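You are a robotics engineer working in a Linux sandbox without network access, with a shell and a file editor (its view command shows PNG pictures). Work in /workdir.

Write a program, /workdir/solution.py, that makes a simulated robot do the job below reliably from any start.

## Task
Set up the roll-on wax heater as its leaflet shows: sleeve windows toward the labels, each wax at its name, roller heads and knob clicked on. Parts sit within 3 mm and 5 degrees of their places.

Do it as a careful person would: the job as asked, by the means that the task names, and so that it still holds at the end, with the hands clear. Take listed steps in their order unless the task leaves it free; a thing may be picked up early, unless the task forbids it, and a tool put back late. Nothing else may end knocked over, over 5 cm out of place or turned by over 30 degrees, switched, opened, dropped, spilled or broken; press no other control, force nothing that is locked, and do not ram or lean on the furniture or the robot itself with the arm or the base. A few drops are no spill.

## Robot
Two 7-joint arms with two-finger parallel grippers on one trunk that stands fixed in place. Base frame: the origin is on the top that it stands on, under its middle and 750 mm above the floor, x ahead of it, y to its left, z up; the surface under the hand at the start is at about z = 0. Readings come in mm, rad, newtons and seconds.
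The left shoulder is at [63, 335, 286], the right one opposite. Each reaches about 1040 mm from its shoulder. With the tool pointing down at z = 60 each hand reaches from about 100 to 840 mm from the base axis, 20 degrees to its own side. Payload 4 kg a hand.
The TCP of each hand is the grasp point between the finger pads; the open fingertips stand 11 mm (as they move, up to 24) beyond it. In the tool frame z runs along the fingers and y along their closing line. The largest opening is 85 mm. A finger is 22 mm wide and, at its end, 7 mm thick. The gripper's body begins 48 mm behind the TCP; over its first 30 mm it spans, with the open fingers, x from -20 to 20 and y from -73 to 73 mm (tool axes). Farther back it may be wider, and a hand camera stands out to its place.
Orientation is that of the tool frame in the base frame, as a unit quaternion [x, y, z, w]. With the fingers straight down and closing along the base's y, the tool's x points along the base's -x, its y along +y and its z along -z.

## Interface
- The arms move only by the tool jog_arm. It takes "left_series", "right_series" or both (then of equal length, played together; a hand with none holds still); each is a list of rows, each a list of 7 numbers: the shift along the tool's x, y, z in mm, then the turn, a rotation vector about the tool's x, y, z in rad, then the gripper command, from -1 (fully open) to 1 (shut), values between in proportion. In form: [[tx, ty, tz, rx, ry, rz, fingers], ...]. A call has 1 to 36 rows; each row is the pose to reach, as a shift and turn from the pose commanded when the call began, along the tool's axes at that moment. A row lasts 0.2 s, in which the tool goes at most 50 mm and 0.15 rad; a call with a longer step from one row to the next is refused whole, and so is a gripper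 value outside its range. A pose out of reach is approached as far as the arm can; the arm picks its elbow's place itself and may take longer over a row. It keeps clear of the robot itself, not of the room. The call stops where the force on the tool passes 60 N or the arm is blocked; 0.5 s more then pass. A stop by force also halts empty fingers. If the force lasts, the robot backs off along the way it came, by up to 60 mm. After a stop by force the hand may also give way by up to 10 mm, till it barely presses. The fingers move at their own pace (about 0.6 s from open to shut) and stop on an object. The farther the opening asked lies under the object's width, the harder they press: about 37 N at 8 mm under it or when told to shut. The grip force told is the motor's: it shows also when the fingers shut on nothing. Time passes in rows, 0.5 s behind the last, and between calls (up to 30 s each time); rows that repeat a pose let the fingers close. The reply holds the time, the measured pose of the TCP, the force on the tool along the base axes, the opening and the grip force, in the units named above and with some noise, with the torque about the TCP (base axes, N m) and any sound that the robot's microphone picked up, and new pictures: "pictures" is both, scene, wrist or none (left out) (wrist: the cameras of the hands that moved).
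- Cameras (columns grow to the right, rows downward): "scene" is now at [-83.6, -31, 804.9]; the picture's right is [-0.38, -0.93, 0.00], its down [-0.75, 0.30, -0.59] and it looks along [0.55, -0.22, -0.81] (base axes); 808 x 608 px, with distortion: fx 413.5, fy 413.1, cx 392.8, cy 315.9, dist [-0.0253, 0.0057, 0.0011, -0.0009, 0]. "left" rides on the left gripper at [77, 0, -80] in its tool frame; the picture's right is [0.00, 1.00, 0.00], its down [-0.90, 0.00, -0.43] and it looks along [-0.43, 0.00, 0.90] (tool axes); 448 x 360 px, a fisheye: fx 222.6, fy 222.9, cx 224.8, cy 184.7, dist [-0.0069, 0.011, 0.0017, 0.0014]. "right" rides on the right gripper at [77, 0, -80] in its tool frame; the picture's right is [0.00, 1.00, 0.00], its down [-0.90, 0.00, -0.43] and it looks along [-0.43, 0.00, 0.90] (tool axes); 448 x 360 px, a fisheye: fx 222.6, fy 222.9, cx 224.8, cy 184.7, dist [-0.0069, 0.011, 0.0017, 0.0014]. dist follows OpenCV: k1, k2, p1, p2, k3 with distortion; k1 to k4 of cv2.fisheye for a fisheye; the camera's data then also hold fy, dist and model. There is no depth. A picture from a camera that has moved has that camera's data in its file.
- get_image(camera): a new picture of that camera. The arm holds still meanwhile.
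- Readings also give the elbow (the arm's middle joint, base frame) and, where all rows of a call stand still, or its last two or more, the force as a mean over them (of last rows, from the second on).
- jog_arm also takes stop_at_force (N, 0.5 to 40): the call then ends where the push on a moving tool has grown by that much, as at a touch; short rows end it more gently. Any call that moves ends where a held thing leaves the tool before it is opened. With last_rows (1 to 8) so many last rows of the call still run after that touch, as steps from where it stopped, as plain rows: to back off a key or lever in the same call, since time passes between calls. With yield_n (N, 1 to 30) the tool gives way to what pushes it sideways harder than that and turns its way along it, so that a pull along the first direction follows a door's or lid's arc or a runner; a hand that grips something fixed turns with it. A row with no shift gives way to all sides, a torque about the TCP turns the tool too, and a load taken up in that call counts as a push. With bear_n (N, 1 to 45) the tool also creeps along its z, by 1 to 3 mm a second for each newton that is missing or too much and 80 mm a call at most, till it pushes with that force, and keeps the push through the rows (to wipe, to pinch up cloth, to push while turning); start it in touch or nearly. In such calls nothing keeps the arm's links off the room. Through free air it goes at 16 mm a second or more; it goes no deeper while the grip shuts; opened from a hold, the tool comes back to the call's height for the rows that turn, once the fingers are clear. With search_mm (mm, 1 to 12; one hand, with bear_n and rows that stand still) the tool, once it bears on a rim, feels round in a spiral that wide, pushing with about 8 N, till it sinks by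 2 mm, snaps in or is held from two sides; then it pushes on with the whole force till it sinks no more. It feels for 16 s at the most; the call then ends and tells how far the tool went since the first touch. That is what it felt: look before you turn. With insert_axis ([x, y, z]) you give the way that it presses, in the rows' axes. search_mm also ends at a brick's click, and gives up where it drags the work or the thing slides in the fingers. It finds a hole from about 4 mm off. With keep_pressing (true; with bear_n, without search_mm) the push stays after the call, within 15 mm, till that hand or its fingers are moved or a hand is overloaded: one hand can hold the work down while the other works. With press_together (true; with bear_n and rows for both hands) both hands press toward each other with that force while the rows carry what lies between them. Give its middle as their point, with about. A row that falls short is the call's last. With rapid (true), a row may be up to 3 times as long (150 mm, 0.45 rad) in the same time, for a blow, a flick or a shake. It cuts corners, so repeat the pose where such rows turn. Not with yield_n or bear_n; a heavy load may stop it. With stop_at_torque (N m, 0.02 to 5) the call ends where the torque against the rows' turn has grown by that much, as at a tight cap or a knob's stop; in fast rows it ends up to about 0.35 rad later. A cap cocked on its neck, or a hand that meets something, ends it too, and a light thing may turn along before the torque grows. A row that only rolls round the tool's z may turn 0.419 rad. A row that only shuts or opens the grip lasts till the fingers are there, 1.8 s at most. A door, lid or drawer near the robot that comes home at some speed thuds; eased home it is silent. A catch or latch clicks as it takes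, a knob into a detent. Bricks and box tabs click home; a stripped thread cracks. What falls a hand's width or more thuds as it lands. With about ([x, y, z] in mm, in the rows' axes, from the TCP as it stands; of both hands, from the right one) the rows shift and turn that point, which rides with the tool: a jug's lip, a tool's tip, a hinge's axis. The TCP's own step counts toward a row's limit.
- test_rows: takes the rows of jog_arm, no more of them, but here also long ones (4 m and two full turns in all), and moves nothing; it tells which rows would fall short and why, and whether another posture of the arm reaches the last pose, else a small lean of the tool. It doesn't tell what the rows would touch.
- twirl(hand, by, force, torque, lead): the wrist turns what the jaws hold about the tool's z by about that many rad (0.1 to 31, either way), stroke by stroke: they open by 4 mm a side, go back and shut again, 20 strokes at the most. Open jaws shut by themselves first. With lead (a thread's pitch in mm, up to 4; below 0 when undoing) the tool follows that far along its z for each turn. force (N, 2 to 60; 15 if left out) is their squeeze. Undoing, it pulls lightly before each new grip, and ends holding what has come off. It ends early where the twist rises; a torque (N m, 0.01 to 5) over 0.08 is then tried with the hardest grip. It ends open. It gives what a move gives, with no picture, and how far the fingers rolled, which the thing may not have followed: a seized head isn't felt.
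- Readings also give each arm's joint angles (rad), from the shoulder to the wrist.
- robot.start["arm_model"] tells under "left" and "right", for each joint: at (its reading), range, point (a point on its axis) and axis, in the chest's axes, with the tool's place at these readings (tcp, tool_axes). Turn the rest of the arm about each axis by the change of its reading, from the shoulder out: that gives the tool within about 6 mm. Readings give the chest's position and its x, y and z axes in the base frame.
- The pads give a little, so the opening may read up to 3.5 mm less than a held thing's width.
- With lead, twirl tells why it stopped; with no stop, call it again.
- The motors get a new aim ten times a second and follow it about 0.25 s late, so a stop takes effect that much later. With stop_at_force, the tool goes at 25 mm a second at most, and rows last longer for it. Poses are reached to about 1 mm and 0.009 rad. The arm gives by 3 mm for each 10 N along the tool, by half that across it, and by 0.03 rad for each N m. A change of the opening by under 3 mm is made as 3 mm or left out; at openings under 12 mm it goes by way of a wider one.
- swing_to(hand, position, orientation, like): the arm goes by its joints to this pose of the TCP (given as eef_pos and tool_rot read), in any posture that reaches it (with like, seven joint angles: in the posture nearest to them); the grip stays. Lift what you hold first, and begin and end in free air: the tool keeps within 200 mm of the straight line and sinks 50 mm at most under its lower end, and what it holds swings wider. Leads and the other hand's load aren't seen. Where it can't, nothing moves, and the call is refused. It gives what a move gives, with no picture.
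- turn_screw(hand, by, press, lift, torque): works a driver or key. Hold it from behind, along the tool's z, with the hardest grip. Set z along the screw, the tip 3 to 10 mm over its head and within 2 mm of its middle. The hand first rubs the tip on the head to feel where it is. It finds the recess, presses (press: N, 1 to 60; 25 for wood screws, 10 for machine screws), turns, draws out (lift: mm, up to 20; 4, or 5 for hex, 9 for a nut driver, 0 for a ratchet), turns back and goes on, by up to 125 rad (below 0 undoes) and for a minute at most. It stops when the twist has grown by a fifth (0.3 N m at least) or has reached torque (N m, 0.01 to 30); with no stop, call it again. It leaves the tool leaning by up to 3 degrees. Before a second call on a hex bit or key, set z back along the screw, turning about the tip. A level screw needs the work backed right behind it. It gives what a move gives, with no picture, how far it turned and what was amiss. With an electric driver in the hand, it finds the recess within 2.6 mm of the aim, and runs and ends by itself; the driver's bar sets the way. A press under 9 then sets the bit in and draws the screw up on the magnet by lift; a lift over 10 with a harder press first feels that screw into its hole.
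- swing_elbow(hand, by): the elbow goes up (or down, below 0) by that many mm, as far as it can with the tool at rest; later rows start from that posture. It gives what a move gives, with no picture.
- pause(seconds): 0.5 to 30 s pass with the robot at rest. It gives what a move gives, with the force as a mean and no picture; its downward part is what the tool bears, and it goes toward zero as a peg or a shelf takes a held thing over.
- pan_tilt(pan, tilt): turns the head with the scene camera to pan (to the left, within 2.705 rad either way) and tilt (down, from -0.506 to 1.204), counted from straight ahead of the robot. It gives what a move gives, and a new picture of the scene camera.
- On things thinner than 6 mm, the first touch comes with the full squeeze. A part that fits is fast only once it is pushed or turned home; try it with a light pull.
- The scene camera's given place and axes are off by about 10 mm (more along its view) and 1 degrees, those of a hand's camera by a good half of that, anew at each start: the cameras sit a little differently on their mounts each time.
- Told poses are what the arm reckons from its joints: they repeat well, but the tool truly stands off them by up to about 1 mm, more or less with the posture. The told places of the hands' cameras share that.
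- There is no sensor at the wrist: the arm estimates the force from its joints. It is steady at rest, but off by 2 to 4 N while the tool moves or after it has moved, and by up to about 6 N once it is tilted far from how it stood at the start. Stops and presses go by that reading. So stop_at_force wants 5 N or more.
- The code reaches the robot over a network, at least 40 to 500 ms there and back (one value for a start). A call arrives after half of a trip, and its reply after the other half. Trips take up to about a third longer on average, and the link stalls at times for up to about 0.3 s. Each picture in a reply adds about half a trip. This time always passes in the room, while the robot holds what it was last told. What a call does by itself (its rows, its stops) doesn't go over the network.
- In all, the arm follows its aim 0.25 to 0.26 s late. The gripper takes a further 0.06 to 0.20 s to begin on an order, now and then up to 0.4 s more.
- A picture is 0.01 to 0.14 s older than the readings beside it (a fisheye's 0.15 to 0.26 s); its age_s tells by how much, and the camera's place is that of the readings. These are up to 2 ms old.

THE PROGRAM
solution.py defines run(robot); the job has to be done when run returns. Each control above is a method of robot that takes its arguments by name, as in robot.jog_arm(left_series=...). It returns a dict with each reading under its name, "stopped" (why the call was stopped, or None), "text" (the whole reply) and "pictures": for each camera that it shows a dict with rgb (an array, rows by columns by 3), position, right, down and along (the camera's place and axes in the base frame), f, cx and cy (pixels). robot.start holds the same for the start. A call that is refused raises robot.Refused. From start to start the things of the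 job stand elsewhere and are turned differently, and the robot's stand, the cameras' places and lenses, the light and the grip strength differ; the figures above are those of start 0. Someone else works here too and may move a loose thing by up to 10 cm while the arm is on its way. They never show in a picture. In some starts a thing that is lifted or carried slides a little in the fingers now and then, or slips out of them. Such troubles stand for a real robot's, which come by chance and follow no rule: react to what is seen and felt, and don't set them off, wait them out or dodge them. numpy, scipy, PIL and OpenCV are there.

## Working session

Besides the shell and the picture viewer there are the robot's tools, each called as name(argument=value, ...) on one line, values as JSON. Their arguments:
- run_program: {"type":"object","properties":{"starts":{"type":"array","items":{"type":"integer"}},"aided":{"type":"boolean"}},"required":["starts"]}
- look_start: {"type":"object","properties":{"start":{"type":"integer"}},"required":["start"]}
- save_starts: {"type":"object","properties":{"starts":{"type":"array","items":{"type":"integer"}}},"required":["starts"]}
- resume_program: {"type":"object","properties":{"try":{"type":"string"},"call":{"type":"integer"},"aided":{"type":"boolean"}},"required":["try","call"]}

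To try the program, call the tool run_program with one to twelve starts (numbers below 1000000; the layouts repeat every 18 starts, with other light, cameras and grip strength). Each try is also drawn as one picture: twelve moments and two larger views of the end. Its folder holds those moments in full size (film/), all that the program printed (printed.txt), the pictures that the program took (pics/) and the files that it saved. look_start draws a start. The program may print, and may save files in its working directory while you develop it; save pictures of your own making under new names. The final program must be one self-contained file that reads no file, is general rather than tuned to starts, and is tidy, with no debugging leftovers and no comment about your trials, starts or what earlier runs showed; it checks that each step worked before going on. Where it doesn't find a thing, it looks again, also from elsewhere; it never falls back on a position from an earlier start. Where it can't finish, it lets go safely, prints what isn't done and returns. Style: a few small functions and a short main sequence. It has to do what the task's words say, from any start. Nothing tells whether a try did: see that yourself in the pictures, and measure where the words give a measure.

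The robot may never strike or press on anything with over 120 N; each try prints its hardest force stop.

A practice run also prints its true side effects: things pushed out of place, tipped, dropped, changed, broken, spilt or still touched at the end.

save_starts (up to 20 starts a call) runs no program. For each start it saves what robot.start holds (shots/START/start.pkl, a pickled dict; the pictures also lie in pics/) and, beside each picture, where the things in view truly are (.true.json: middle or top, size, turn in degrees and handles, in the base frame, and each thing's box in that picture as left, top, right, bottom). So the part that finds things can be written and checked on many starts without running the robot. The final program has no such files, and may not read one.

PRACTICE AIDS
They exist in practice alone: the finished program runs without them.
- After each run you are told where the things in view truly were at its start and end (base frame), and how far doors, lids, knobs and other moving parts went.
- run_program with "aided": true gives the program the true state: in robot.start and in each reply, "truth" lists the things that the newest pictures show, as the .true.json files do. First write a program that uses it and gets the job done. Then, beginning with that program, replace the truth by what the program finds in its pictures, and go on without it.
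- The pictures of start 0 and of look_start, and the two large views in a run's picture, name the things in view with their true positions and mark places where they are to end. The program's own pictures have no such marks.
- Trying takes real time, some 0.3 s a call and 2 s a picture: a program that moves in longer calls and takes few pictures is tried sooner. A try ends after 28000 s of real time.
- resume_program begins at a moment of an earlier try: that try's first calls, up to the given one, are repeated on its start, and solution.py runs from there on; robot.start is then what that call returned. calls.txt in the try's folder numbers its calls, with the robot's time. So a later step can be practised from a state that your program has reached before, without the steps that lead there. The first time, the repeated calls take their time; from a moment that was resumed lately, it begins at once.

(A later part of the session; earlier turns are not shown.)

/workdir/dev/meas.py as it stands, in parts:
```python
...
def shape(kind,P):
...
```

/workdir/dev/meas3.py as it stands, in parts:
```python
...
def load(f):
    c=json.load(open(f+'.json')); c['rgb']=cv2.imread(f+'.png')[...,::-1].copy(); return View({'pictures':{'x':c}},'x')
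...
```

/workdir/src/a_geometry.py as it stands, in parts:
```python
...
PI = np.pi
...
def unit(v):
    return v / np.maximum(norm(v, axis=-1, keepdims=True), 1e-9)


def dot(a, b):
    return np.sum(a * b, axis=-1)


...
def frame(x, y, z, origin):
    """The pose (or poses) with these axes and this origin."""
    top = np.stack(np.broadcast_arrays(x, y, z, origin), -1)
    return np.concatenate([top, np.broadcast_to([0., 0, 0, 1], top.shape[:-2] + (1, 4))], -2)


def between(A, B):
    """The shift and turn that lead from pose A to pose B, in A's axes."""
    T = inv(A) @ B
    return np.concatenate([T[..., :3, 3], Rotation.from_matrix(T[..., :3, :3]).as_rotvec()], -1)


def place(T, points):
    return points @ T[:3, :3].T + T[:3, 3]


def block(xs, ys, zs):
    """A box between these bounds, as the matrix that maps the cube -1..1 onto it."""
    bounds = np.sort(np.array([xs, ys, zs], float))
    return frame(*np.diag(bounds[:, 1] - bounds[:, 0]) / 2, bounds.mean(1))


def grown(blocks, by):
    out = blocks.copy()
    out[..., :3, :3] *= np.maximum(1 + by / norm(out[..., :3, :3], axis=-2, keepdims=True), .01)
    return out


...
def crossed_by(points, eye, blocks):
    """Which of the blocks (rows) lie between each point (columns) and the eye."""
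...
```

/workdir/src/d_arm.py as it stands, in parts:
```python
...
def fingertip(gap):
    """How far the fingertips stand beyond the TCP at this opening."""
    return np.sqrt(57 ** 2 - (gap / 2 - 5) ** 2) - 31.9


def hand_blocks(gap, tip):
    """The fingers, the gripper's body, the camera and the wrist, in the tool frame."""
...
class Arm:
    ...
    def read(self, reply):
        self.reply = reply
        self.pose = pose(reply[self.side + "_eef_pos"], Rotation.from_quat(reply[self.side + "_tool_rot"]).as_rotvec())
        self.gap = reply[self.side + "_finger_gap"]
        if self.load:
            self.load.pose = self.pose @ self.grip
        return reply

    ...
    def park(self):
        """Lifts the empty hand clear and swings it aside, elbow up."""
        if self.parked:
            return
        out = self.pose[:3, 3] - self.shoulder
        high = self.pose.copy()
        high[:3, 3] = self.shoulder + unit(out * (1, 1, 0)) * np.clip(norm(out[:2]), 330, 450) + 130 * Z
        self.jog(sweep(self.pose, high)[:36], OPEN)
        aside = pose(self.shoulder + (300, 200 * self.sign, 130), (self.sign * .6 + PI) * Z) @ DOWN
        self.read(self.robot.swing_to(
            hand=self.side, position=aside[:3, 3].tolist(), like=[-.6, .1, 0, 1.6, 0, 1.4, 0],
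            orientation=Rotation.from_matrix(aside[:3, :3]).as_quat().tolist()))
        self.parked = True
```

View /workdir/tmp/a.png

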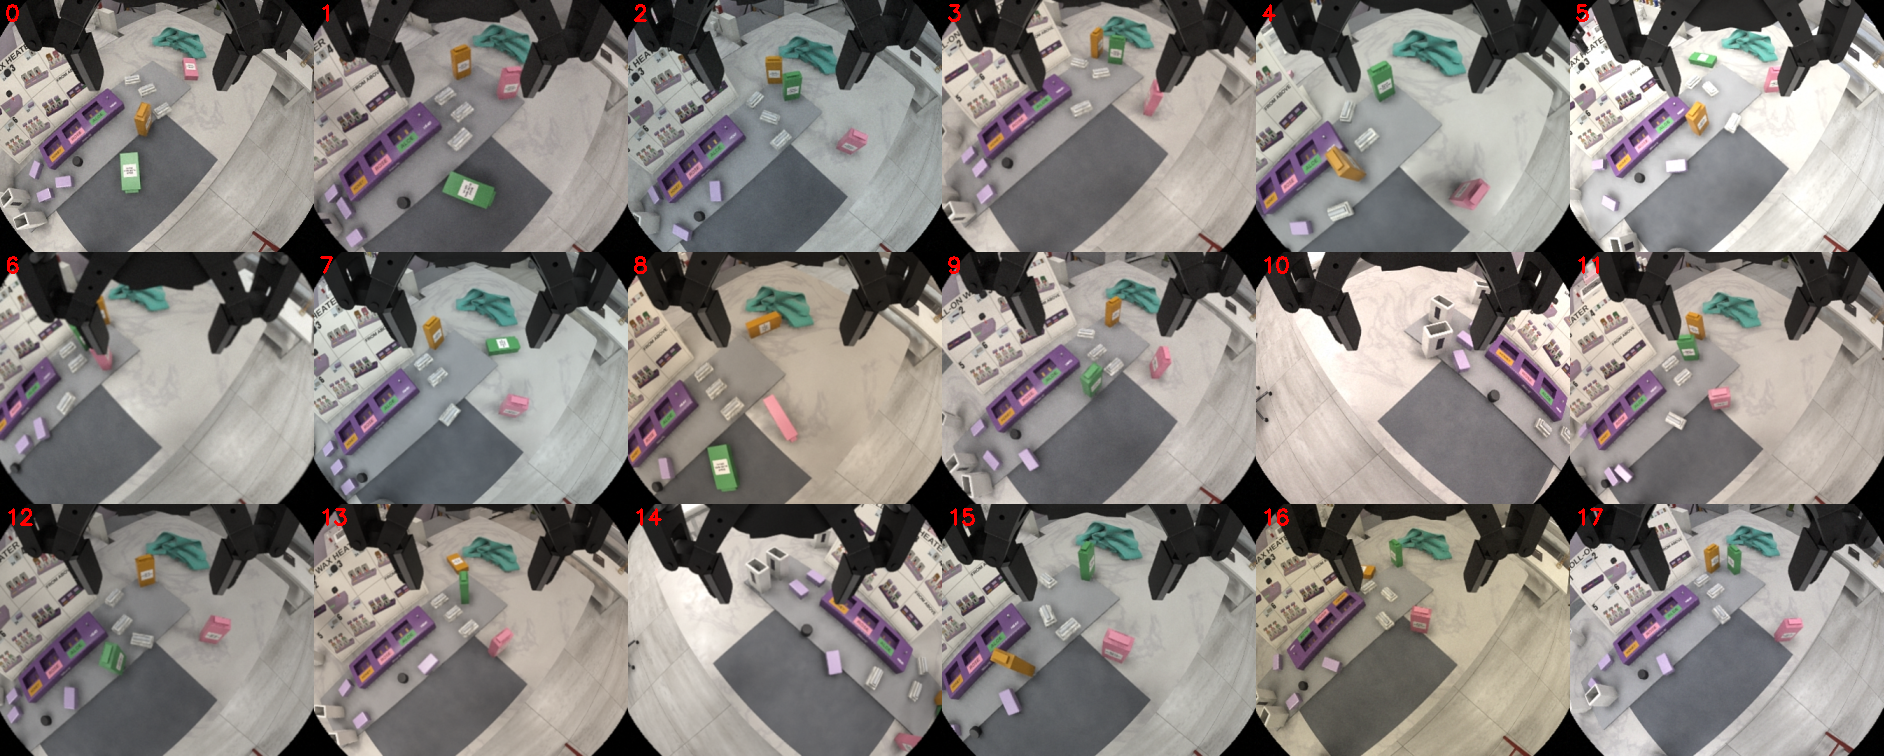

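```bash
cd /workdir; cat > src/b_shapes.py <<'EOF'

# ---------------------------------------------------------------- models of the things

HUES = {"honey": (37, 20, .16), "rose": (340, 24, .13), "aloe": (128, 28, .13), "violet": (278, 30, .07),
        "teal": (172, 18, .25)}         # hue and its tolerance in degrees, least saturation
COLOURS = [*HUES, "grey", "dark"]       # "dark" means darker than what lies around it
FRONT, BACK, UNDER = pose(turn=PI / 2 * X), pose(turn=-PI / 2 * X), pose(turn=PI * X)
POCKETS = {"honey": -105, "rose": -20, "aloe": 65}
BOARD_TOP = 8.


def rectangle(length, width, x=0, y=0):
    return np.array([(-1, -1), (1, -1), (1, 1), (-1, 1)]) * (length / 2, width / 2) + (x, y)


def circle(diameter, x=0, y=0):
    angles = np.arange(16) * PI / 8
    return np.c_[np.cos(angles), np.sin(angles)] * diameter / 2 / np.cos(PI / 16) + (x, y)


def prism(outline, low, high, colour, chamfer=0., at=np.eye(4)):
    """The edges and the block of a solid; where low equals high, the edges of a flat patch."""
    corners = np.c_[outline, np.zeros(len(outline))]
    ahead = np.roll(corners, -1, 0)
    outward = unit(np.cross(ahead - corners, Z))
    edges = []
    for a, b, out, before in zip(corners, ahead, outward, np.roll(outward, 1, 0)):
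        edges.append((a + high * Z, b + high * Z, Z, out, chamfer, "patch" if low == high else "rim"))
        if low < high:
            edges.append((a + low * Z, b + low * Z, -Z, out, chamfer, "rim"))
            edges.append((a + low * Z, a + high * Z, before, out, *((chamfer, "rim") if len(outline) == 4 else (0, "round"))))
    edges = [(*place(at, np.array([a, b])), at[:3, :3] @ m, at[:3, :3] @ n, bevel, style, COLOURS.index(colour))
             for a, b, m, n, bevel, style in edges]
    return edges, at @ block(*zip(outline.min(0), outline.max(0)), (low, high)) if low < high else None


class Shape:
    """A thing's solid blocks, and points sampled along its edges. Its origin is the middle of its foot."""

    def __init__(self, spacing, *pieces):
        rows, blocks = [], []
        for edges, solid in pieces:
            blocks += [] if solid is None else [solid]
            for a, b, m, n, chamfer, style, colour in edges:
                length, inset = norm(b - a), 1 + chamfer
                count = max(int(length / spacing), 1)
                rows += [(a + unit(b - a) * (inset + (length - 2 * inset) * (k + .5) / count), unit(b - a), m, n,
                          chamfer, style, colour, len(blocks) - 1) for k in range(count)]
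        (self.points, self.along, self.face, self.other_face, self.chamfer, self.style, self.colour,
         self.owner) = map(np.array, zip(*rows))
        self.blocks = np.array(blocks)
        self.middle = self.blocks[0, :3, 3]
        self.size = 2 * norm(self.blocks[0, :3, :3], axis=0)

    def outline(self, eye):
        """The edge points as they look from the eye, the way into their faces, their slack, and which show."""
        sight = unit(eye - self.points)
        a, b = dot(sight, self.face), dot(sight, self.other_face)
        patch, swap = self.style == "patch", ((b > a) & (self.style != "patch"))[:, None]
        shown, averted = np.where(swap, self.other_face, self.face), np.where(swap, self.face, self.other_face)
        crease = (np.minimum(a, b) > 0) & ~patch
        share = np.where(crease, .5, a + b > 0)[:, None]
        points = self.points - self.chamfer[:, None] * (share * shown + (1 - share) * averted)
        smooth = self.style == "round"
        shows = np.where(smooth, a * b < 0, dot(sight, shown) > .15)
        return points, np.where(smooth[:, None], -shown, -averted), .6 * self.chamfer * crease, shows


def cartridge(wax):
    return Shape(5, prism(rectangle(50, 26), 0, 102, wax, .7),
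                 prism(rectangle(36, 34, 0, 50), 13, 13, "grey", at=FRONT),
                 prism(rectangle(36, 34, 0, -50), 13, 13, "grey", at=BACK),
                 prism(rectangle(35.5, 13.5), 102, 110, wax))


SHEET = pose((0, -96.5, 0), np.radians(62) * X)
SHAPES = {
    "dock": Shape(6, prism(rectangle(310, 90), 0, 36, "violet", 3),
                  *(prism(rectangle(63, 39, x, 8), 36, 36, "dark") for x in POCKETS.values()),
                  *(prism(rectangle(56, 22, x, -27), 36.2, 36.2, wax) for wax, x in POCKETS.items())),
    "board": Shape(20, prism(rectangle(760, 200), 0, BOARD_TOP, "dark")),
    "leaflet": Shape(16, prism(rectangle(420, 297, 0, 149), -2, 0, "grey", at=SHEET),
                     *(prism(rectangle(102, 130, x, y), 0, 0, "grey", at=SHEET)
                       for x, y in ((-153, 201), (51, 201), (-51, 71), (153, 71)))),
    "knob": Shape(5, prism(circle(30), 0, 19, "dark", 1.5), prism(rectangle(6, 6), 0, 0, "dark", at=UNDER)),
    "sleeve": Shape(5, prism(rectangle(62, 38), 0, 88, "grey", 2.4), prism(rectangle(51, 27), 88, 88, "dark"),
                    prism(rectangle(18, 42, 0, 52), 19, 19, "dark", at=FRONT)),
    **{wax: cartridge(wax) for wax in POCKETS},
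    "head": Shape(4, prism(rectangle(56, 32), 0, 12, "grey", 1.5),
                  prism(rectangle(36.5, 14.5), 0, 0, "dark", at=UNDER),
                  prism(rectangle(48, 22), 12, 22, "grey"),
                  prism(circle(12, 0, 23), -22, 22, "grey", at=frame(Y, Z, X, 0 * X))),
    "cover": Shape(4, prism(rectangle(56, 32), 0, 24, "violet", 2), prism(rectangle(49, 23), 0, 0, "dark", at=UNDER)),
}


class Thing:
    """Something on the table: its kind, where it is, and the views that show it there."""

    def __init__(self, kind, where, views=()):
        self.kind, self.shape, self.pose, self.views = kind, SHAPES[kind], where, list(views)

    @property
    def blocks(self):
        return self.pose @ self.shape.blocks

    @property
    def middle(self):
        return place(self.pose, self.shape.middle)

EOF
cat > src/c_vision.py <<'EOF'

# ---------------------------------------------------------------- seeing

def ramp(value, low, high):
    return np.clip((value - low) / (high - low), 0, 1)


class View:
    """A picture with its camera; for a hand camera also the arm, whose fingers hide a part of it."""

    def __init__(self, picture, arm=None):
        self.picture, self.arm = picture, arm
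        self.told = frame(*(np.array(picture[key], float) for key in ("right", "down", "along", "position")))
        self.fingers = np.empty((0, 4, 4))
        if arm:
            self.fingers = arm.pose @ grown(hand_blocks(arm.gap, fingertip(arm.gap))[:9], 1)

    @property
    def pose(self):
        return self.told @ self.arm.mount if self.arm else self.told

    @cached_property
    def image(self):
        """The picture, smoothed, with its greys made neutral and its brightness made alike."""
        rgb = cv2.GaussianBlur(self.picture["rgb"].astype(np.float32), (0, 0), .6)
        greys = rgb[(rgb.min(2) > 60) & (rgb.max(2) < 245) & (rgb.min(2) > .72 * rgb.max(2))]
        return rgb / (np.median(greys / greys.mean(1, keepdims=True), 0) * np.percentile(greys, 75)).astype(np.float32)

    @cached_property
    def colours(self):
        """How well each pixel suits each of the COLOURS; glare suits any light colour in part."""
        hue, saturation, value = cv2.split(cv2.cvtColor(cv2.GaussianBlur(self.image, (0, 0), .7), cv2.COLOR_RGB2HSV))
        glare = ramp(self.picture["rgb"].min(2), 235, 250)
        tints = [ramp(abs((hue - middle + 180) % 360 - 180), 1.3 * spread, .8 * spread) * ramp(value, .1, .2)
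                 * ramp(saturation, .6 * least, 1.4 * least) for middle, spread, least in HUES.values()]
        grey = np.maximum(1 - np.max(tints, 0), glare)
        return (255 * np.array([*np.maximum(tints, .4 * glare), grey, np.ones_like(grey)])).astype(np.uint8)

    def project(self, points):
        """Pixel coordinates of points in the base frame."""
        lens, T = self.picture, self.pose
        x, y, z = np.moveaxis((points - T[:3, 3]) @ T[:3, :3], -1, 0)
        side, k = np.hypot(x, y) + 1e-9, lens["dist"]
        if lens["model"] == "fisheye":
            angle = np.arctan2(side, z)
            scale = angle * np.polyval([*k[::-1], 1], angle ** 2) / side
        else:
            slope = side / np.maximum(z, .5 * side)
            scale = slope * np.polyval([k[1], k[0], 1], slope ** 2) / side
        return np.stack([lens["f"] * scale * x + lens["cx"], lens["fy"] * scale * y + lens["cy"]], -1)

    def sees(self, points, blockers):
        """Which points are in the picture with neither the fingers nor a blocker before them."""
        pixels, (rows, columns) = self.project(points), self.image.shape[:2]
        off_middle = abs(pixels - (columns / 2, rows / 2))
        inside = (off_middle < (columns / 2 - 5, rows / 2 - 5)).all(1) & (norm(off_middle, axis=1) < .49 * columns)
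        eye, blockers = self.pose[:3, 3], np.concatenate([self.fingers, blockers])
        way, to_block = points.mean(0) - eye, blockers[:, :3, 3] - eye
        off_line = norm(to_block - np.clip(to_block @ way / (way @ way), 0, 1)[:, None] * way, axis=1)
        near = off_line < norm(blockers[:, :3, :3], axis=(1, 2)) + norm(points - points.mean(0), axis=1).max()
        return inside & ~crossed_by(points, eye, blockers[near]).any(0)


def match_edges(view, shape, T, reach, blockers):
    """Looks for the model's edges within reach pixels of where they should be.

    Gives for each edge point that shows: its place, the pixels that it moves across its edge for
    each mm, the offset of the edge found, a weight for fitting, and the support (0 to 1) for it.
    """
    eye = place(inv(T), view.pose[:3, 3])
    points, inward, slack, shows = shape.outline(eye)
    others = np.arange(len(shape.blocks))[:, None] != shape.owner
    shows &= ~(crossed_by(points, eye, grown(shape.blocks, -1)) & others).any(0)
    points = place(T, points)
    shows &= view.sees(points, blockers)
    if not shows.any():
        return np.empty((0, 3)), np.empty((0, 3)), *np.empty((3, 0))
    points, colour = points[shows], shape.colour[shows]
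    pixels = view.project(points)
    jacobian = (view.project(points[:, None] + .1 * np.eye(3)) - pixels[:, None]) / .1
    along, inward = (np.einsum("nk,nkp->np", v[shows] @ T[:3, :3].T, jacobian) for v in (shape.along, inward))
    along = unit(along)
    across = along[:, ::-1] * (1, -1)
    across *= np.where(dot(across, inward) > 0, -1, 1)[:, None]

    steps = np.arange(-2 * reach - 6, 2 * reach + 5) / 2
    line = pixels[:, None] + steps[:, None] * across[:, None]
    left, middle, right = (cv2.remap(view.image, (line + k * along[:, None]).astype(np.float32), None, cv2.INTER_CUBIC)
                           for k in (-1.2, 0, 1.2))
    profile = (left + middle + right) / 3
    rise = profile[:, 6:] - profile[:, 4:-2]
    slope, skew = norm(rise, axis=2), norm(right - left, axis=2)[:, 5:-1] / 2.4
    column, row = np.clip(line[:, 1:-5].round().astype(int), 0, np.array(view.image.shape[1::-1]) - 1).transpose(2, 0, 1)
    suits = view.colours[colour[:, None], row, column] / 255 * ((colour != COLOURS.index("dark"))[:, None] | (rise.sum(2) > 0))
    quality = (suits * slope ** 2 / (slope ** 2 + 2 * skew ** 2 + .04 ** 2))[:, 1:-1]
    quality *= (slope[:, 1:-1] >= slope[:, 2:]) & (slope[:, 1:-1] > slope[:, :-2])
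    steps, each = steps[6:-2], np.arange(len(points))
    best = np.argmax(quality * slope[:, 1:-1] ** .3 * np.exp(-.8 * (steps / reach) ** 2), 1)
    a, b, c = (slope[each, best + k] for k in range(3))
    offset = steps[best] + np.clip(.25 * (a - c) / np.minimum(a - 2 * b + c, -1e-6), -.25, .25)

    gain = np.einsum("nkp,np->nk", jacobian, across)
    spread = .5 ** 2 + (slack[shows] * norm(gain, axis=1)) ** 2
    weight = quality[each, best] ** 2 * np.minimum(b / .1, 1) / (spread + offset ** 2 * (2 / reach) ** 2) / 4
    return points, gain, offset, weight, quality[each, best] * np.exp(-offset ** 2 / (2 * spread + 1.5))


def normal_equations(matches, T):
    """Least squares for the shift and turn of the frame T that would carry the points onto their edges."""
    points, gain, offset, weight, _ = (np.concatenate(column) for column in zip(*matches))
    rows = np.hstack([gain @ T[:3, :3], np.cross(points - T[:3, 3], gain) @ T[:3, :3]])
    return rows.T @ (rows * weight[:, None]), rows.T @ (weight * offset)


def fit(shape, T, views, blockers, doubt, reaches=(5, 4, 3, 2, 2, 1.5, 1.5), axes=None):
    """Refines a pose; doubt says how far it may be off along and about the axes (the base's by default).

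    Gives the pose and the support of every edge point that shows.
    """
    start = frame(*(np.eye(4) if axes is None else axes)[:3, :3].T, place(T, shape.middle))
    now, attached, firmness = start, inv(start) @ T, 1 / np.array(doubt, float) ** 2
    for reach in reaches:
        matches = [match_edges(view, shape, now @ attached, reach, blockers) for view in views]
        matrix, pull = normal_equations(matches, now)
        step = np.linalg.solve(matrix + np.diag(firmness), pull + firmness * between(now, start))
        now = now @ pose(step[:3], step[3:])
    return now @ attached, np.concatenate([match[4] for match in matches])


def score(support):
    """The share of a model's edges that the pictures bear out; little where few of them show."""
    return support.sum() / (len(support) + 6)


class Plan:
    """Views redrawn as level maps at any height: what lies at that height agrees among them."""
    CELL = 2.5

    def __init__(self, views, middle, radius, blockers):
        self.views, self.blockers, self.layers = views, blockers, {}
        count = int(2 * radius / self.CELL / 8) + 1
        self.size, self.corner = 8 * count, np.array(middle[:2]) - radius
        nodes = (8 * np.arange(count) + 3.5) * self.CELL
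        self.nodes = np.stack(np.meshgrid(nodes, nodes), -1) + self.corner

    def layer(self, height):
        """Maps of the edges (as vectors at twice their normal's angle) and of the colours."""
        if height not in self.layers:
            points = np.dstack([self.nodes, np.full(self.nodes.shape[:2], height)])
            total = np.zeros((self.size, self.size, 2 + len(COLOURS)), np.float32)
            for view in self.views:
                sight = view.pose[:3, 3] - points
                weight = view.sees(points.reshape(-1, 3), self.blockers).reshape(points.shape[:2])
                weight = weight * ramp(unit(sight)[..., 2], .4, .8) * (400 / norm(sight, axis=2).clip(300)) ** 2
                weight, pixels = (cv2.resize(np.float32(m), total.shape[:2]) for m in (weight, view.project(points)))
                image = cv2.remap(view.image, pixels, None, cv2.INTER_LINEAR)
                dx, dy = (cv2.Sobel(image, -1, *order, scale=1 / 8) for order in ((1, 0), (0, 1)))
                xx, yy, xy = (cv2.transform(m, np.ones((1, 3))) for m in (dx * dx, dy * dy, dx * dy))
                tints = [cv2.remap(m, pixels, None, cv2.INTER_LINEAR) / np.float32(255) for m in view.colours]
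                total += cv2.merge([m * weight for m in (*(np.array([xx - yy, 2 * xy]) / (xx + yy + .05 ** 2)), *tints)])
            self.layers[height] = np.float16(total / (total[..., -1:] + .15)).transpose(2, 0, 1)
        return self.layers[height]

    def peaks(self, shape, rest, count):
        """The likeliest poses of a shape that lies as in the pose rest, shifted and turned on the level."""
        points, inward, _, shows = shape.outline(place(inv(rest), 1e4 * Z))
        points, inward, along = place(rest, points), inward @ rest[:3, :3].T, shape.along @ rest[:3, :3].T
        keep = np.flatnonzero(shows & (abs(along[:, 2]) < .1))
        keep = keep[::len(keep) // 70 + 1]
        pool = max(int(shape.size.max() / 80), 1)
        cell, size = self.CELL * pool, self.size // pool
        pad, stride = int(norm(points[:, :2], axis=1).max() / cell) + 3, 2 if pool == 1 else 1
        heights = (points[keep, 2] / 6).round() * 6
        maps = {height: np.pad([cv2.resize(np.float32(m), (size, size), interpolation=cv2.INTER_AREA)
                                for m in self.layer(height)], ((0, 0), (pad, pad), (pad, pad))) for height in set(heights)}
        yaws = np.arange(0, 2 * PI if pool > 1 else PI, min(2.5 * cell / shape.size.max(), .14))
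        merits = []
        for yaw in yaws:
            turned, edges, tint = pose(turn=yaw * Z), 0, 0
            doubled = 2 * (yaw + np.arctan2(along[keep, 1], along[keep, 0]))
            on_edge, within = ((place(turned, p[keep]) / cell).round().astype(int) + pad for p in (points, points + 4 * inward))
            for height, angle, colour, (x, y, _), (u, v, _) in zip(heights, doubled, shape.colour[keep], on_edge, within):
                cos, sin = maps[height][:2, y:y + size:stride, x:x + size:stride]
                edges = edges - float(np.cos(angle)) * cos - float(np.sin(angle)) * sin
                tint = tint + maps[height][2 + colour, v:v + size:stride, u:u + size:stride]
            merits.append(edges * tint)
        best, turn = np.max(merits, 0), np.argmax(merits, 0)
        rows, columns = np.nonzero((best == cv2.dilate(best, np.ones((7, 7)))) & (best > .04 * len(keep) ** 2))
        spots = np.c_[columns, rows] * stride * cell + (cell - self.CELL) / 2 + self.corner
        return [pose((*spots[i], 0), yaws[turn[rows[i], columns[i]]] * Z) @ rest
                for i in np.argsort(-best[rows, columns])[:count]]


def resting(shape, turn, ground):
    """The pose of a shape that is turned so and rests on the ground, its middle over the origin."""
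    T = pose(turn=turn) @ pose(-shape.middle)
    blocks = T @ shape.blocks
    return pose((ground - np.min(blocks[:, 2, 3] - abs(blocks[:, 2, :3]).sum(1))) * Z) @ T

EOF
cat > dev/common.py <<'EOF'
import pickle,sys,time,glob
SRC=''.join(open(f).read() for f in sorted(glob.glob('/workdir/src/*.py')))
exec(compile(SRC,'/workdir/tmp/all.py','exec')); open('/workdir/tmp/all.py','w').write(SRC)
np.set_printoptions(suppress=True,precision=2,linewidth=170)
KIND={'heater dock':'dock','heating sleeve':'sleeve','roller head':'head','roller cover':'cover','heat knob':'knob','wax board':'board','wax heater leaflet':'leaflet','honey roll-on cartridge':'honey','rose roll-on cartridge':'rose','aloe roll-on cartridge':'aloe'}
CEN={'dock':23.5,'sleeve':44,'head':14.5,'cover':12,'knob':9.5,'board':4,'leaflet':132.5,'honey':55,'rose':55,'aloe':55}
class FA:
    def __init__(s): s.mount=np.eye(4)
def survey_views(f):
    st,L=pickle.load(open(f,'rb')); a=FA(); V=[]; truth={}
    for l in L:
        a.pose,a.gap=l['pose'],l['gap']; V.append(View(l['pic'],a))
    return st,a,V,[t for t in st['truth'] if t['name'] in KIND]
def draw(view,things,sc=2,blockers=np.empty((0,4,4))):
    im=cv2.resize(view.picture['rgb'][...,::-1],None,fx=sc,fy=sc,interpolation=cv2.INTER_CUBIC)
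    for t in things:
        bl=np.concatenate([blockers]+[grown(o.blocks,-1) for o in things if o is not t and o.kind!='board'])
        p,g,o,w,s=match_edges(view,t.shape,t.pose,1.5,bl)
        if len(p):
            for a,c in zip(view.project(p),s): cv2.circle(im,tuple(int(round(x)) for x in (a+.5)*sc-.5),1,(0,200,0) if c>.4 else (0,0,255),-1)
    return im[::-1,::-1] if view.arm else im
def mont(ims,cols,out='/workdir/tmp/a.png'):
    ims=list(ims); h=max(i.shape[0] for i in ims); w=max(i.shape[1] for i in ims)
    ims=[cv2.copyMakeBorder(np.ascontiguousarray(i),0,h-i.shape[0],0,w-i.shape[1],0) for i in ims]
    while len(ims)%cols: ims.append(ims[0]*0)
    cv2.imwrite(out,np.vstack([np.hstack(ims[i:i+cols]) for i in range(0,len(ims),cols)]))
def centre(t): return place(t.pose,CEN[t.kind]*Z)
def yawtilt(T): return np.degrees([np.arctan2(T[1,0],T[0,0]),np.arccos(np.clip(T[2,2],-1,1))])
EOF
cat > dev/t_dock.py <<'EOF'
exec(open('/workdir/dev/common.py').read())
NONE=np.empty((0,4,4))
for s in range(18):
    st=pickle.load(open(f'shots/{s}/start.pkl','rb')); t0=time.time()
    import json; tr=[t for t in json.load(open(f'shots/{s}/pics/000_scene.true.json'))['things'] if t['name']=='heater dock'][0]
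    v=View(st['pictures']['scene']); sh=SHAPES['dock']
    res=[fit(sh,T,[v],NONE,(20,20,10,.02,.02,.2)) for T in Plan([v],(400,0),700,NONE).peaks(sh,resting(sh,0*X,8),4)]
    print(s,tr['centre'],tr['yaw'],[(T[:3,3].round().tolist(),int(yawtilt(T)[0]),round(float(score(e)),2)) for T,e in res],round(time.time()-t0,1))
EOF
python3 dev/t_dock.py
```

```text
0 [496.0, -281.0, 32.0] -45.0 [([495.0, -267.0, 9.0], -45, 0.78), ([435.0, -207.0, 8.0], -45, 0.43), ([554.0, -327.0, 9.0], -45, 0.42), ([338.0, -226.0, 9.0], -54, 0.15)] 0.7
1 [428.0, -215.0, 32.0] -46.0 [([431.0, -211.0, -5.0], -46, 0.77), ([369.0, -149.0, -0.0], -46, 0.45), ([486.0, -272.0, -2.0], -46, 0.45), ([287.0, -96.0, 13.0], -34, 0.17)] 0.6
2 [426.0, -211.0, 32.0] -45.0 [([428.0, -217.0, 0.0], -44, 0.8), ([366.0, -156.0, 1.0], -44, 0.45), ([487.0, -276.0, 1.0], -44, 0.44), ([281.0, -71.0, 3.0], 134, 0.22)] 0.6
3 [505.0, -297.0, 32.0] -46.0 [([505.0, -303.0, 4.0], -46, 0.76), ([447.0, -242.0, 4.0], -46, 0.43), ([565.0, -365.0, 4.0], -46, 0.42), ([286.0, -230.0, 4.0], -44, 0.18)] 0.6
4 [451.0, -212.0, 32.0] -48.0 [([465.0, -214.0, 5.0], -49, 0.79), ([410.0, -150.0, 4.0], -49, 0.46), ([520.0, -278.0, 6.0], -49, 0.45), ([349.0, -212.0, 10.0], 131, 0.15)] 0.7
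5 [426.0, -211.0, 32.0] -45.0 [([437.0, -202.0, -2.0], -44, 0.78), ([375.0, -142.0, -1.0], -44, 0.42), ([498.0, -261.0, -2.0], -43, 0.44), ([461.0, -123.0, 9.0], 135, 0.21)] 0.6
6 [426.0, -211.0, 32.0] -45.0 [([417.0, -222.0, -11.0], -45, 0.75), ([472.0, -281.0, -5.0], -45, 0.44), ([356.0, -161.0, -8.0], -45, 0.42), ([151.0, -4.0, 9.0], 63, 0.11)] 0.6
7 [355.0, -281.0, 32.0] -45.0 [([339.0, -275.0, 11.0], -45, 0.77), ([398.0, -336.0, 11.0], -45, 0.42), ([277.0, -213.0, 16.0], -45, 0.39), ([201.0, -131.0, 5.0], -47, 0.24)] 0.6
8 [355.0, -281.0, 32.0] -45.0 [([350.0, -285.0, -4.0], -45, 0.71), ([400.0, -339.0, 10.0], -45, 0.38), ([284.0, -222.0, 7.0], -43, 0.35), ([347.0, -179.0, 13.0], 135, 0.21)] 0.6
9 [496.0, -281.0, 32.0] -45.0 [([497.0, -284.0, 13.0], -45, 0.77), ([438.0, -224.0, 11.0], -45, 0.43), ([560.0, -346.0, 10.0], -45, 0.43), ([318.0, -126.0, 12.0], 141, 0.15)] 0.6
10 [496.0, 281.0, 32.0] -135.0 [([520.0, 275.0, 1.0], -135, 0.76), ([459.0, 215.0, 1.0], -135, 0.44), ([581.0, 335.0, 0.0], -135, 0.44), ([381.0, 165.0, 13.0], -142, 0.22)] 0.6
11 [390.0, -246.0, 32.0] -45.0 [([402.0, -258.0, 3.0], -45, 0.82), ([458.0, -317.0, 7.0], -45, 0.48), ([341.0, -197.0, 6.0], -45, 0.42), ([6.0, -37.0, 9.0], 144, 0.16)] 0.6
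12 [426.0, -211.0, 32.0] -45.0 [([418.0, -211.0, -2.0], -45, 0.78), ([476.0, -271.0, 0.0], -45, 0.44), ([356.0, -150.0, 2.0], -45, 0.45), ([164.0, -103.0, 10.0], 136, 0.16)] 0.6
13 [467.0, -262.0, 32.0] -46.0 [([469.0, -257.0, -29.0], -45, 0.78), ([396.0, -192.0, -6.0], -46, 0.39), ([509.0, -311.0, -5.0], -45, 0.41), ([300.0, -102.0, 13.0], 133, 0.21)] 0.6
14 [496.0, 282.0, 32.0] -135.0 [([494.0, 287.0, -4.0], -134, 0.77), ([433.0, 226.0, -3.0], -134, 0.47), ([555.0, 347.0, -6.0], -135, 0.47), ([3.0, -2.0, 8.0], 3, 0.13)] 0.7
15 [461.0, -246.0, 32.0] -45.0 [([475.0, -254.0, 6.0], -45, 0.79), ([537.0, -315.0, 5.0], -45, 0.45), ([416.0, -193.0, 5.0], -45, 0.44), ([463.0, -135.0, 12.0], 134, 0.22)] 0.6
16 [508.0, -289.0, 32.0] 140.0 [([522.0, -318.0, 14.0], 139, 0.78), ([464.0, -266.0, 8.0], 139, 0.4), ([286.0, -247.0, 10.0], -34, 0.14), ([591.0, -307.0, 9.0], -41, 0.25)] 0.6
17 [496.0, -281.0, 32.0] -45.0 [([496.0, -286.0, -7.0], -44, 0.78), ([435.0, -226.0, -6.0], -44, 0.45), ([541.0, -333.0, -3.0], -44, 0.37), ([283.0, -75.0, 10.0], -48, 0.15)] 0.6
```

```bash
cd /workdir && ls -la . src dev runs && cat src/a_geometry.py src/b_shapes.py
```

```text
.:
total 52
drwxr-xr-x  9 agent agent  4096 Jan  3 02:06 .
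drwxr-xr-x 22 root  root   4096 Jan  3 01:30 ..
drwxr-xr-x  2 agent agent  4096 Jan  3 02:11 dev
drwxr-xr-x  2 agent agent  4096 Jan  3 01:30 pics
drwxr-xr-x  7 agent agent  4096 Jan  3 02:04 runs
drwxr-xr-x 20 agent agent  4096 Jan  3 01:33 shots
-rw-r--r--  1 agent agent 11993 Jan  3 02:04 solution.py
drwxr-xr-x  2 agent agent  4096 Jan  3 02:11 src
drwxr-xr-x  3 agent agent  4096 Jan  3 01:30 start0
drwxr-xr-x  2 agent agent  4096 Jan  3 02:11 tmp

dev:
total 56
drwxr-xr-x 2 agent agent 4096 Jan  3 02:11 .
drwxr-xr-x 9 agent agent 4096 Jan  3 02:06 ..
-rw-r--r-- 1 agent agent 3436 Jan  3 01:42 base.py
-rw-r--r-- 1 agent agent 2521 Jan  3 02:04 col.py
-rw-r--r-- 1 agent agent 1975 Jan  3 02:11 common.py
-rw-r--r-- 1 agent agent  942 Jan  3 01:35 e1.py
-rw-r--r-- 1 agent agent 1941 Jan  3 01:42 e2.py
-rw-r--r-- 1 agent agent 6043 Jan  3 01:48 meas.py
-rw-r--r-- 1 agent agent 4543 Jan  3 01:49 meas2.py
-rw-r--r-- 1 agent agent 1888 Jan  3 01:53 meas3.py
-rw-r--r-- 1 agent agent  679 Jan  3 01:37 mont.py
-rw-r--r-- 1 agent agent  606 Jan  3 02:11 t_dock.py

runs:
total 28
drwxr-xr-x 7 agent agent 4096 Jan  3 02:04 .
drwxr-xr-x 9 agent agent 4096 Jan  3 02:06 ..
drwxr-xr-x 4 agent agent 4096 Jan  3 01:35 002_start0
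drwxr-xr-x 4 agent agent 4096 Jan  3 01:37 003_start0
drwxr-xr-x 4 agent agent 4096 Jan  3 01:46 004_start0
drwxr-xr-x 4 agent agent 4096 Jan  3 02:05 005_start14
drwxr-xr-x 4 agent agent 4096 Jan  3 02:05 005_start5

src:
total 40
drwxr-xr-x 2 agent agent  4096 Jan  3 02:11 .
drwxr-xr-x 9 agent agent  4096 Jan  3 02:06 ..
-rw-r--r-- 1 agent agent  3380 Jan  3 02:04 a_geometry.py
-rw-r--r-- 1 agent agent  5766 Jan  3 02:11 b_shapes.py
-rw-r--r-- 1 agent agent 11797 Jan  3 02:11 c_vision.py
-rw-r--r-- 1 agent agent  6092 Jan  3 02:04 d_arm.py
"""Sets up the roll-on wax heater in the leaflet's order: knob, sleeves, cartridges, heads, covers.

Every thing is a small solid model whose edges are fitted to the hand cameras' pictures.
Lengths are in mm, angles in rad; a pose is a 4 x 4 matrix in the base frame.
"""
from functools import cached_property
from itertools import product

import cv2
import numpy as np
from numpy.linalg import inv, norm
from scipy.spatial.transform import Rotation

X, Y, Z = np.eye(3)
PI = np.pi


class Trouble(Exception):
    """A step did not work; the message says what was seen or felt."""


# ---------------------------------------------------------------- geometry

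def unit(v):
    return v / np.maximum(norm(v, axis=-1, keepdims=True), 1e-9)


def dot(a, b):
    return np.sum(a * b, axis=-1)


def pose(shift=(0, 0, 0), turn=(0, 0, 0)):
    """One pose, or an array of them, from shifts and rotation vectors."""
    shift, turn = np.broadcast_arrays(np.array(shift, float), np.array(turn, float))
    T = np.tile(np.eye(4), shift.shape[:-1] + (1, 1))
    T[..., :3, :3] = Rotation.from_rotvec(turn.reshape(-1, 3).copy()).as_matrix().reshape(shift.shape + (3,))
    T[..., :3, 3] = shift
    return T


def frame(x, y, z, origin):
    """The pose (or poses) with these axes and this origin."""
    top = np.stack(np.broadcast_arrays(x, y, z, origin), -1)
    return np.concatenate([top, np.broadcast_to([0., 0, 0, 1], top.shape[:-2] + (1, 4))], -2)


def between(A, B):
    """The shift and turn that lead from pose A to pose B, in A's axes."""
    T = inv(A) @ B
    return np.concatenate([T[..., :3, 3], Rotation.from_matrix(T[..., :3, :3]).as_rotvec()], -1)


def place(T, points):
    return points @ T[:3, :3].T + T[:3, 3]


def block(xs, ys, zs):
    """A box between these bounds, as the matrix that maps the cube -1..1 onto it."""
    bounds = np.sort(np.array([xs, ys, zs], float))
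    return frame(*np.diag(bounds[:, 1] - bounds[:, 0]) / 2, bounds.mean(1))


def grown(blocks, by):
    out = blocks.copy()
    out[..., :3, :3] *= np.maximum(1 + by / norm(out[..., :3, :3], axis=-2, keepdims=True), .01)
    return out


def clearance(moving, fixed, enough=30):
    """For each row of moving blocks, a lower bound of its distance from the fixed blocks."""
    span = abs(moving[..., :3, :3]).sum(-1)[:, :, None] + abs(fixed[:, :3, :3]).sum(-1)
    apart = (abs(moving[:, :, None, :3, 3] - fixed[:, :3, 3]) - span).max(-1)
    row, i, j = np.nonzero(apart < enough)
    a, b = moving[row, i, :3].swapaxes(1, 2), fixed[j, :3].swapaxes(1, 2)
    crossed = np.cross(a[:, :3, None], b[:, None, :3]).reshape(-1, 9, 3) + 1e-4 * Z
    axes = unit(np.concatenate([a[:, :3], b[:, :3], crossed], 1)).swapaxes(1, 2)
    gaps = abs((a[:, 3:] - b[:, 3:]) @ axes)[:, 0] - abs(a[:, :3] @ axes).sum(1) - abs(b[:, :3] @ axes).sum(1)
    least = np.full(len(moving), float(enough))
    np.minimum.at(least, row, gaps.max(1))
    return least


def crossed_by(points, eye, blocks):
    """Which of the blocks (rows) lie between each point (columns) and the eye."""
    into = inv(blocks)
    start = points @ into[:, :3, :3].swapaxes(1, 2) + into[:, None, :3, 3]
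    way = (into[:, :3, :3] @ eye + into[:, :3, 3])[:, None] - start + 1e-9
    low, high = (-1 - start) / way, (1 - start) / way
    return np.minimum(np.maximum(low, high).min(2), 1) > np.maximum(np.minimum(low, high).max(2), 0)


# ---------------------------------------------------------------- models of the things

HUES = {"honey": (37, 20, .16), "rose": (340, 24, .13), "aloe": (128, 28, .13), "violet": (278, 30, .07),
        "teal": (172, 18, .25)}         # hue and its tolerance in degrees, least saturation
COLOURS = [*HUES, "grey", "dark"]       # "dark" means darker than what lies around it
FRONT, BACK, UNDER = pose(turn=PI / 2 * X), pose(turn=-PI / 2 * X), pose(turn=PI * X)
POCKETS = {"honey": -105, "rose": -20, "aloe": 65}
BOARD_TOP = 8.


def rectangle(length, width, x=0, y=0):
    return np.array([(-1, -1), (1, -1), (1, 1), (-1, 1)]) * (length / 2, width / 2) + (x, y)


def circle(diameter, x=0, y=0):
    angles = np.arange(16) * PI / 8
    return np.c_[np.cos(angles), np.sin(angles)] * diameter / 2 / np.cos(PI / 16) + (x, y)


def prism(outline, low, high, colour, chamfer=0., at=np.eye(4)):
    """The edges and the block of a solid; where low equals high, the edges of a flat patch."""
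    corners = np.c_[outline, np.zeros(len(outline))]
    ahead = np.roll(corners, -1, 0)
    outward = unit(np.cross(ahead - corners, Z))
    edges = []
    for a, b, out, before in zip(corners, ahead, outward, np.roll(outward, 1, 0)):
        edges.append((a + high * Z, b + high * Z, Z, out, chamfer, "patch" if low == high else "rim"))
        if low < high:
            edges.append((a + low * Z, b + low * Z, -Z, out, chamfer, "rim"))
            edges.append((a + low * Z, a + high * Z, before, out, *((chamfer, "rim") if len(outline) == 4 else (0, "round"))))
    edges = [(*place(at, np.array([a, b])), at[:3, :3] @ m, at[:3, :3] @ n, bevel, style, COLOURS.index(colour))
             for a, b, m, n, bevel, style in edges]
    return edges, at @ block(*zip(outline.min(0), outline.max(0)), (low, high)) if low < high else None


class Shape:
    """A thing's solid blocks, and points sampled along its edges. Its origin is the middle of its foot."""

    def __init__(self, spacing, *pieces):
        rows, blocks = [], []
        for edges, solid in pieces:
            blocks += [] if solid is None else [solid]
            for a, b, m, n, chamfer, style, colour in edges:
                length, inset = norm(b - a), 1 + chamfer
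                count = max(int(length / spacing), 1)
                rows += [(a + unit(b - a) * (inset + (length - 2 * inset) * (k + .5) / count), unit(b - a), m, n,
                          chamfer, style, colour, len(blocks) - 1) for k in range(count)]
        (self.points, self.along, self.face, self.other_face, self.chamfer, self.style, self.colour,
         self.owner) = map(np.array, zip(*rows))
        self.blocks = np.array(blocks)
        self.middle = self.blocks[0, :3, 3]
        self.size = 2 * norm(self.blocks[0, :3, :3], axis=0)

    def outline(self, eye):
        """The edge points as they look from the eye, the way into their faces, their slack, and which show."""
        sight = unit(eye - self.points)
        a, b = dot(sight, self.face), dot(sight, self.other_face)
        patch, swap = self.style == "patch", ((b > a) & (self.style != "patch"))[:, None]
        shown, averted = np.where(swap, self.other_face, self.face), np.where(swap, self.face, self.other_face)
        crease = (np.minimum(a, b) > 0) & ~patch
        share = np.where(crease, .5, a + b > 0)[:, None]
        points = self.points - self.chamfer[:, None] * (share * shown + (1 - share) * averted)
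        smooth = self.style == "round"
        shows = np.where(smooth, a * b < 0, dot(sight, shown) > .15)
        return points, np.where(smooth[:, None], -shown, -averted), .6 * self.chamfer * crease, shows


def cartridge(wax):
    return Shape(5, prism(rectangle(50, 26), 0, 102, wax, .7),
                 prism(rectangle(36, 34, 0, 50), 13, 13, "grey", at=FRONT),
                 prism(rectangle(36, 34, 0, -50), 13, 13, "grey", at=BACK),
                 prism(rectangle(35.5, 13.5), 102, 110, wax))


SHEET = pose((0, -96.5, 0), np.radians(62) * X)
SHAPES = {
    "dock": Shape(6, prism(rectangle(310, 90), 0, 36, "violet", 3),
                  *(prism(rectangle(63, 39, x, 8), 36, 36, "dark") for x in POCKETS.values()),
                  *(prism(rectangle(56, 22, x, -27), 36.2, 36.2, wax) for wax, x in POCKETS.items())),
    "board": Shape(20, prism(rectangle(760, 200), 0, BOARD_TOP, "dark")),
    "leaflet": Shape(16, prism(rectangle(420, 297, 0, 149), -2, 0, "grey", at=SHEET),
                     *(prism(rectangle(102, 130, x, y), 0, 0, "grey", at=SHEET)
                       for x, y in ((-153, 201), (51, 201), (-51, 71), (153, 71)))),
    "knob": Shape(5, prism(circle(30), 0, 19, "dark", 1.5), prism(rectangle(6, 6), 0, 0, "dark", at=UNDER)),
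    "sleeve": Shape(5, prism(rectangle(62, 38), 0, 88, "grey", 2.4), prism(rectangle(51, 27), 88, 88, "dark"),
                    prism(rectangle(18, 42, 0, 52), 19, 19, "dark", at=FRONT)),
    **{wax: cartridge(wax) for wax in POCKETS},
    "head": Shape(4, prism(rectangle(56, 32), 0, 12, "grey", 1.5),
                  prism(rectangle(36.5, 14.5), 0, 0, "dark", at=UNDER),
                  prism(rectangle(48, 22), 12, 22, "grey"),
                  prism(circle(12, 0, 23), -22, 22, "grey", at=frame(Y, Z, X, 0 * X))),
    "cover": Shape(4, prism(rectangle(56, 32), 0, 24, "violet", 2), prism(rectangle(49, 23), 0, 0, "dark", at=UNDER)),
}


class Thing:
    """Something on the table: its kind, where it is, and the views that show it there."""

    def __init__(self, kind, where, views=()):
        self.kind, self.shape, self.pose, self.views = kind, SHAPES[kind], where, list(views)

    @property
    def blocks(self):
        return self.pose @ self.shape.blocks

    @property
    def middle(self):
        return place(self.pose, self.shape.middle)
```

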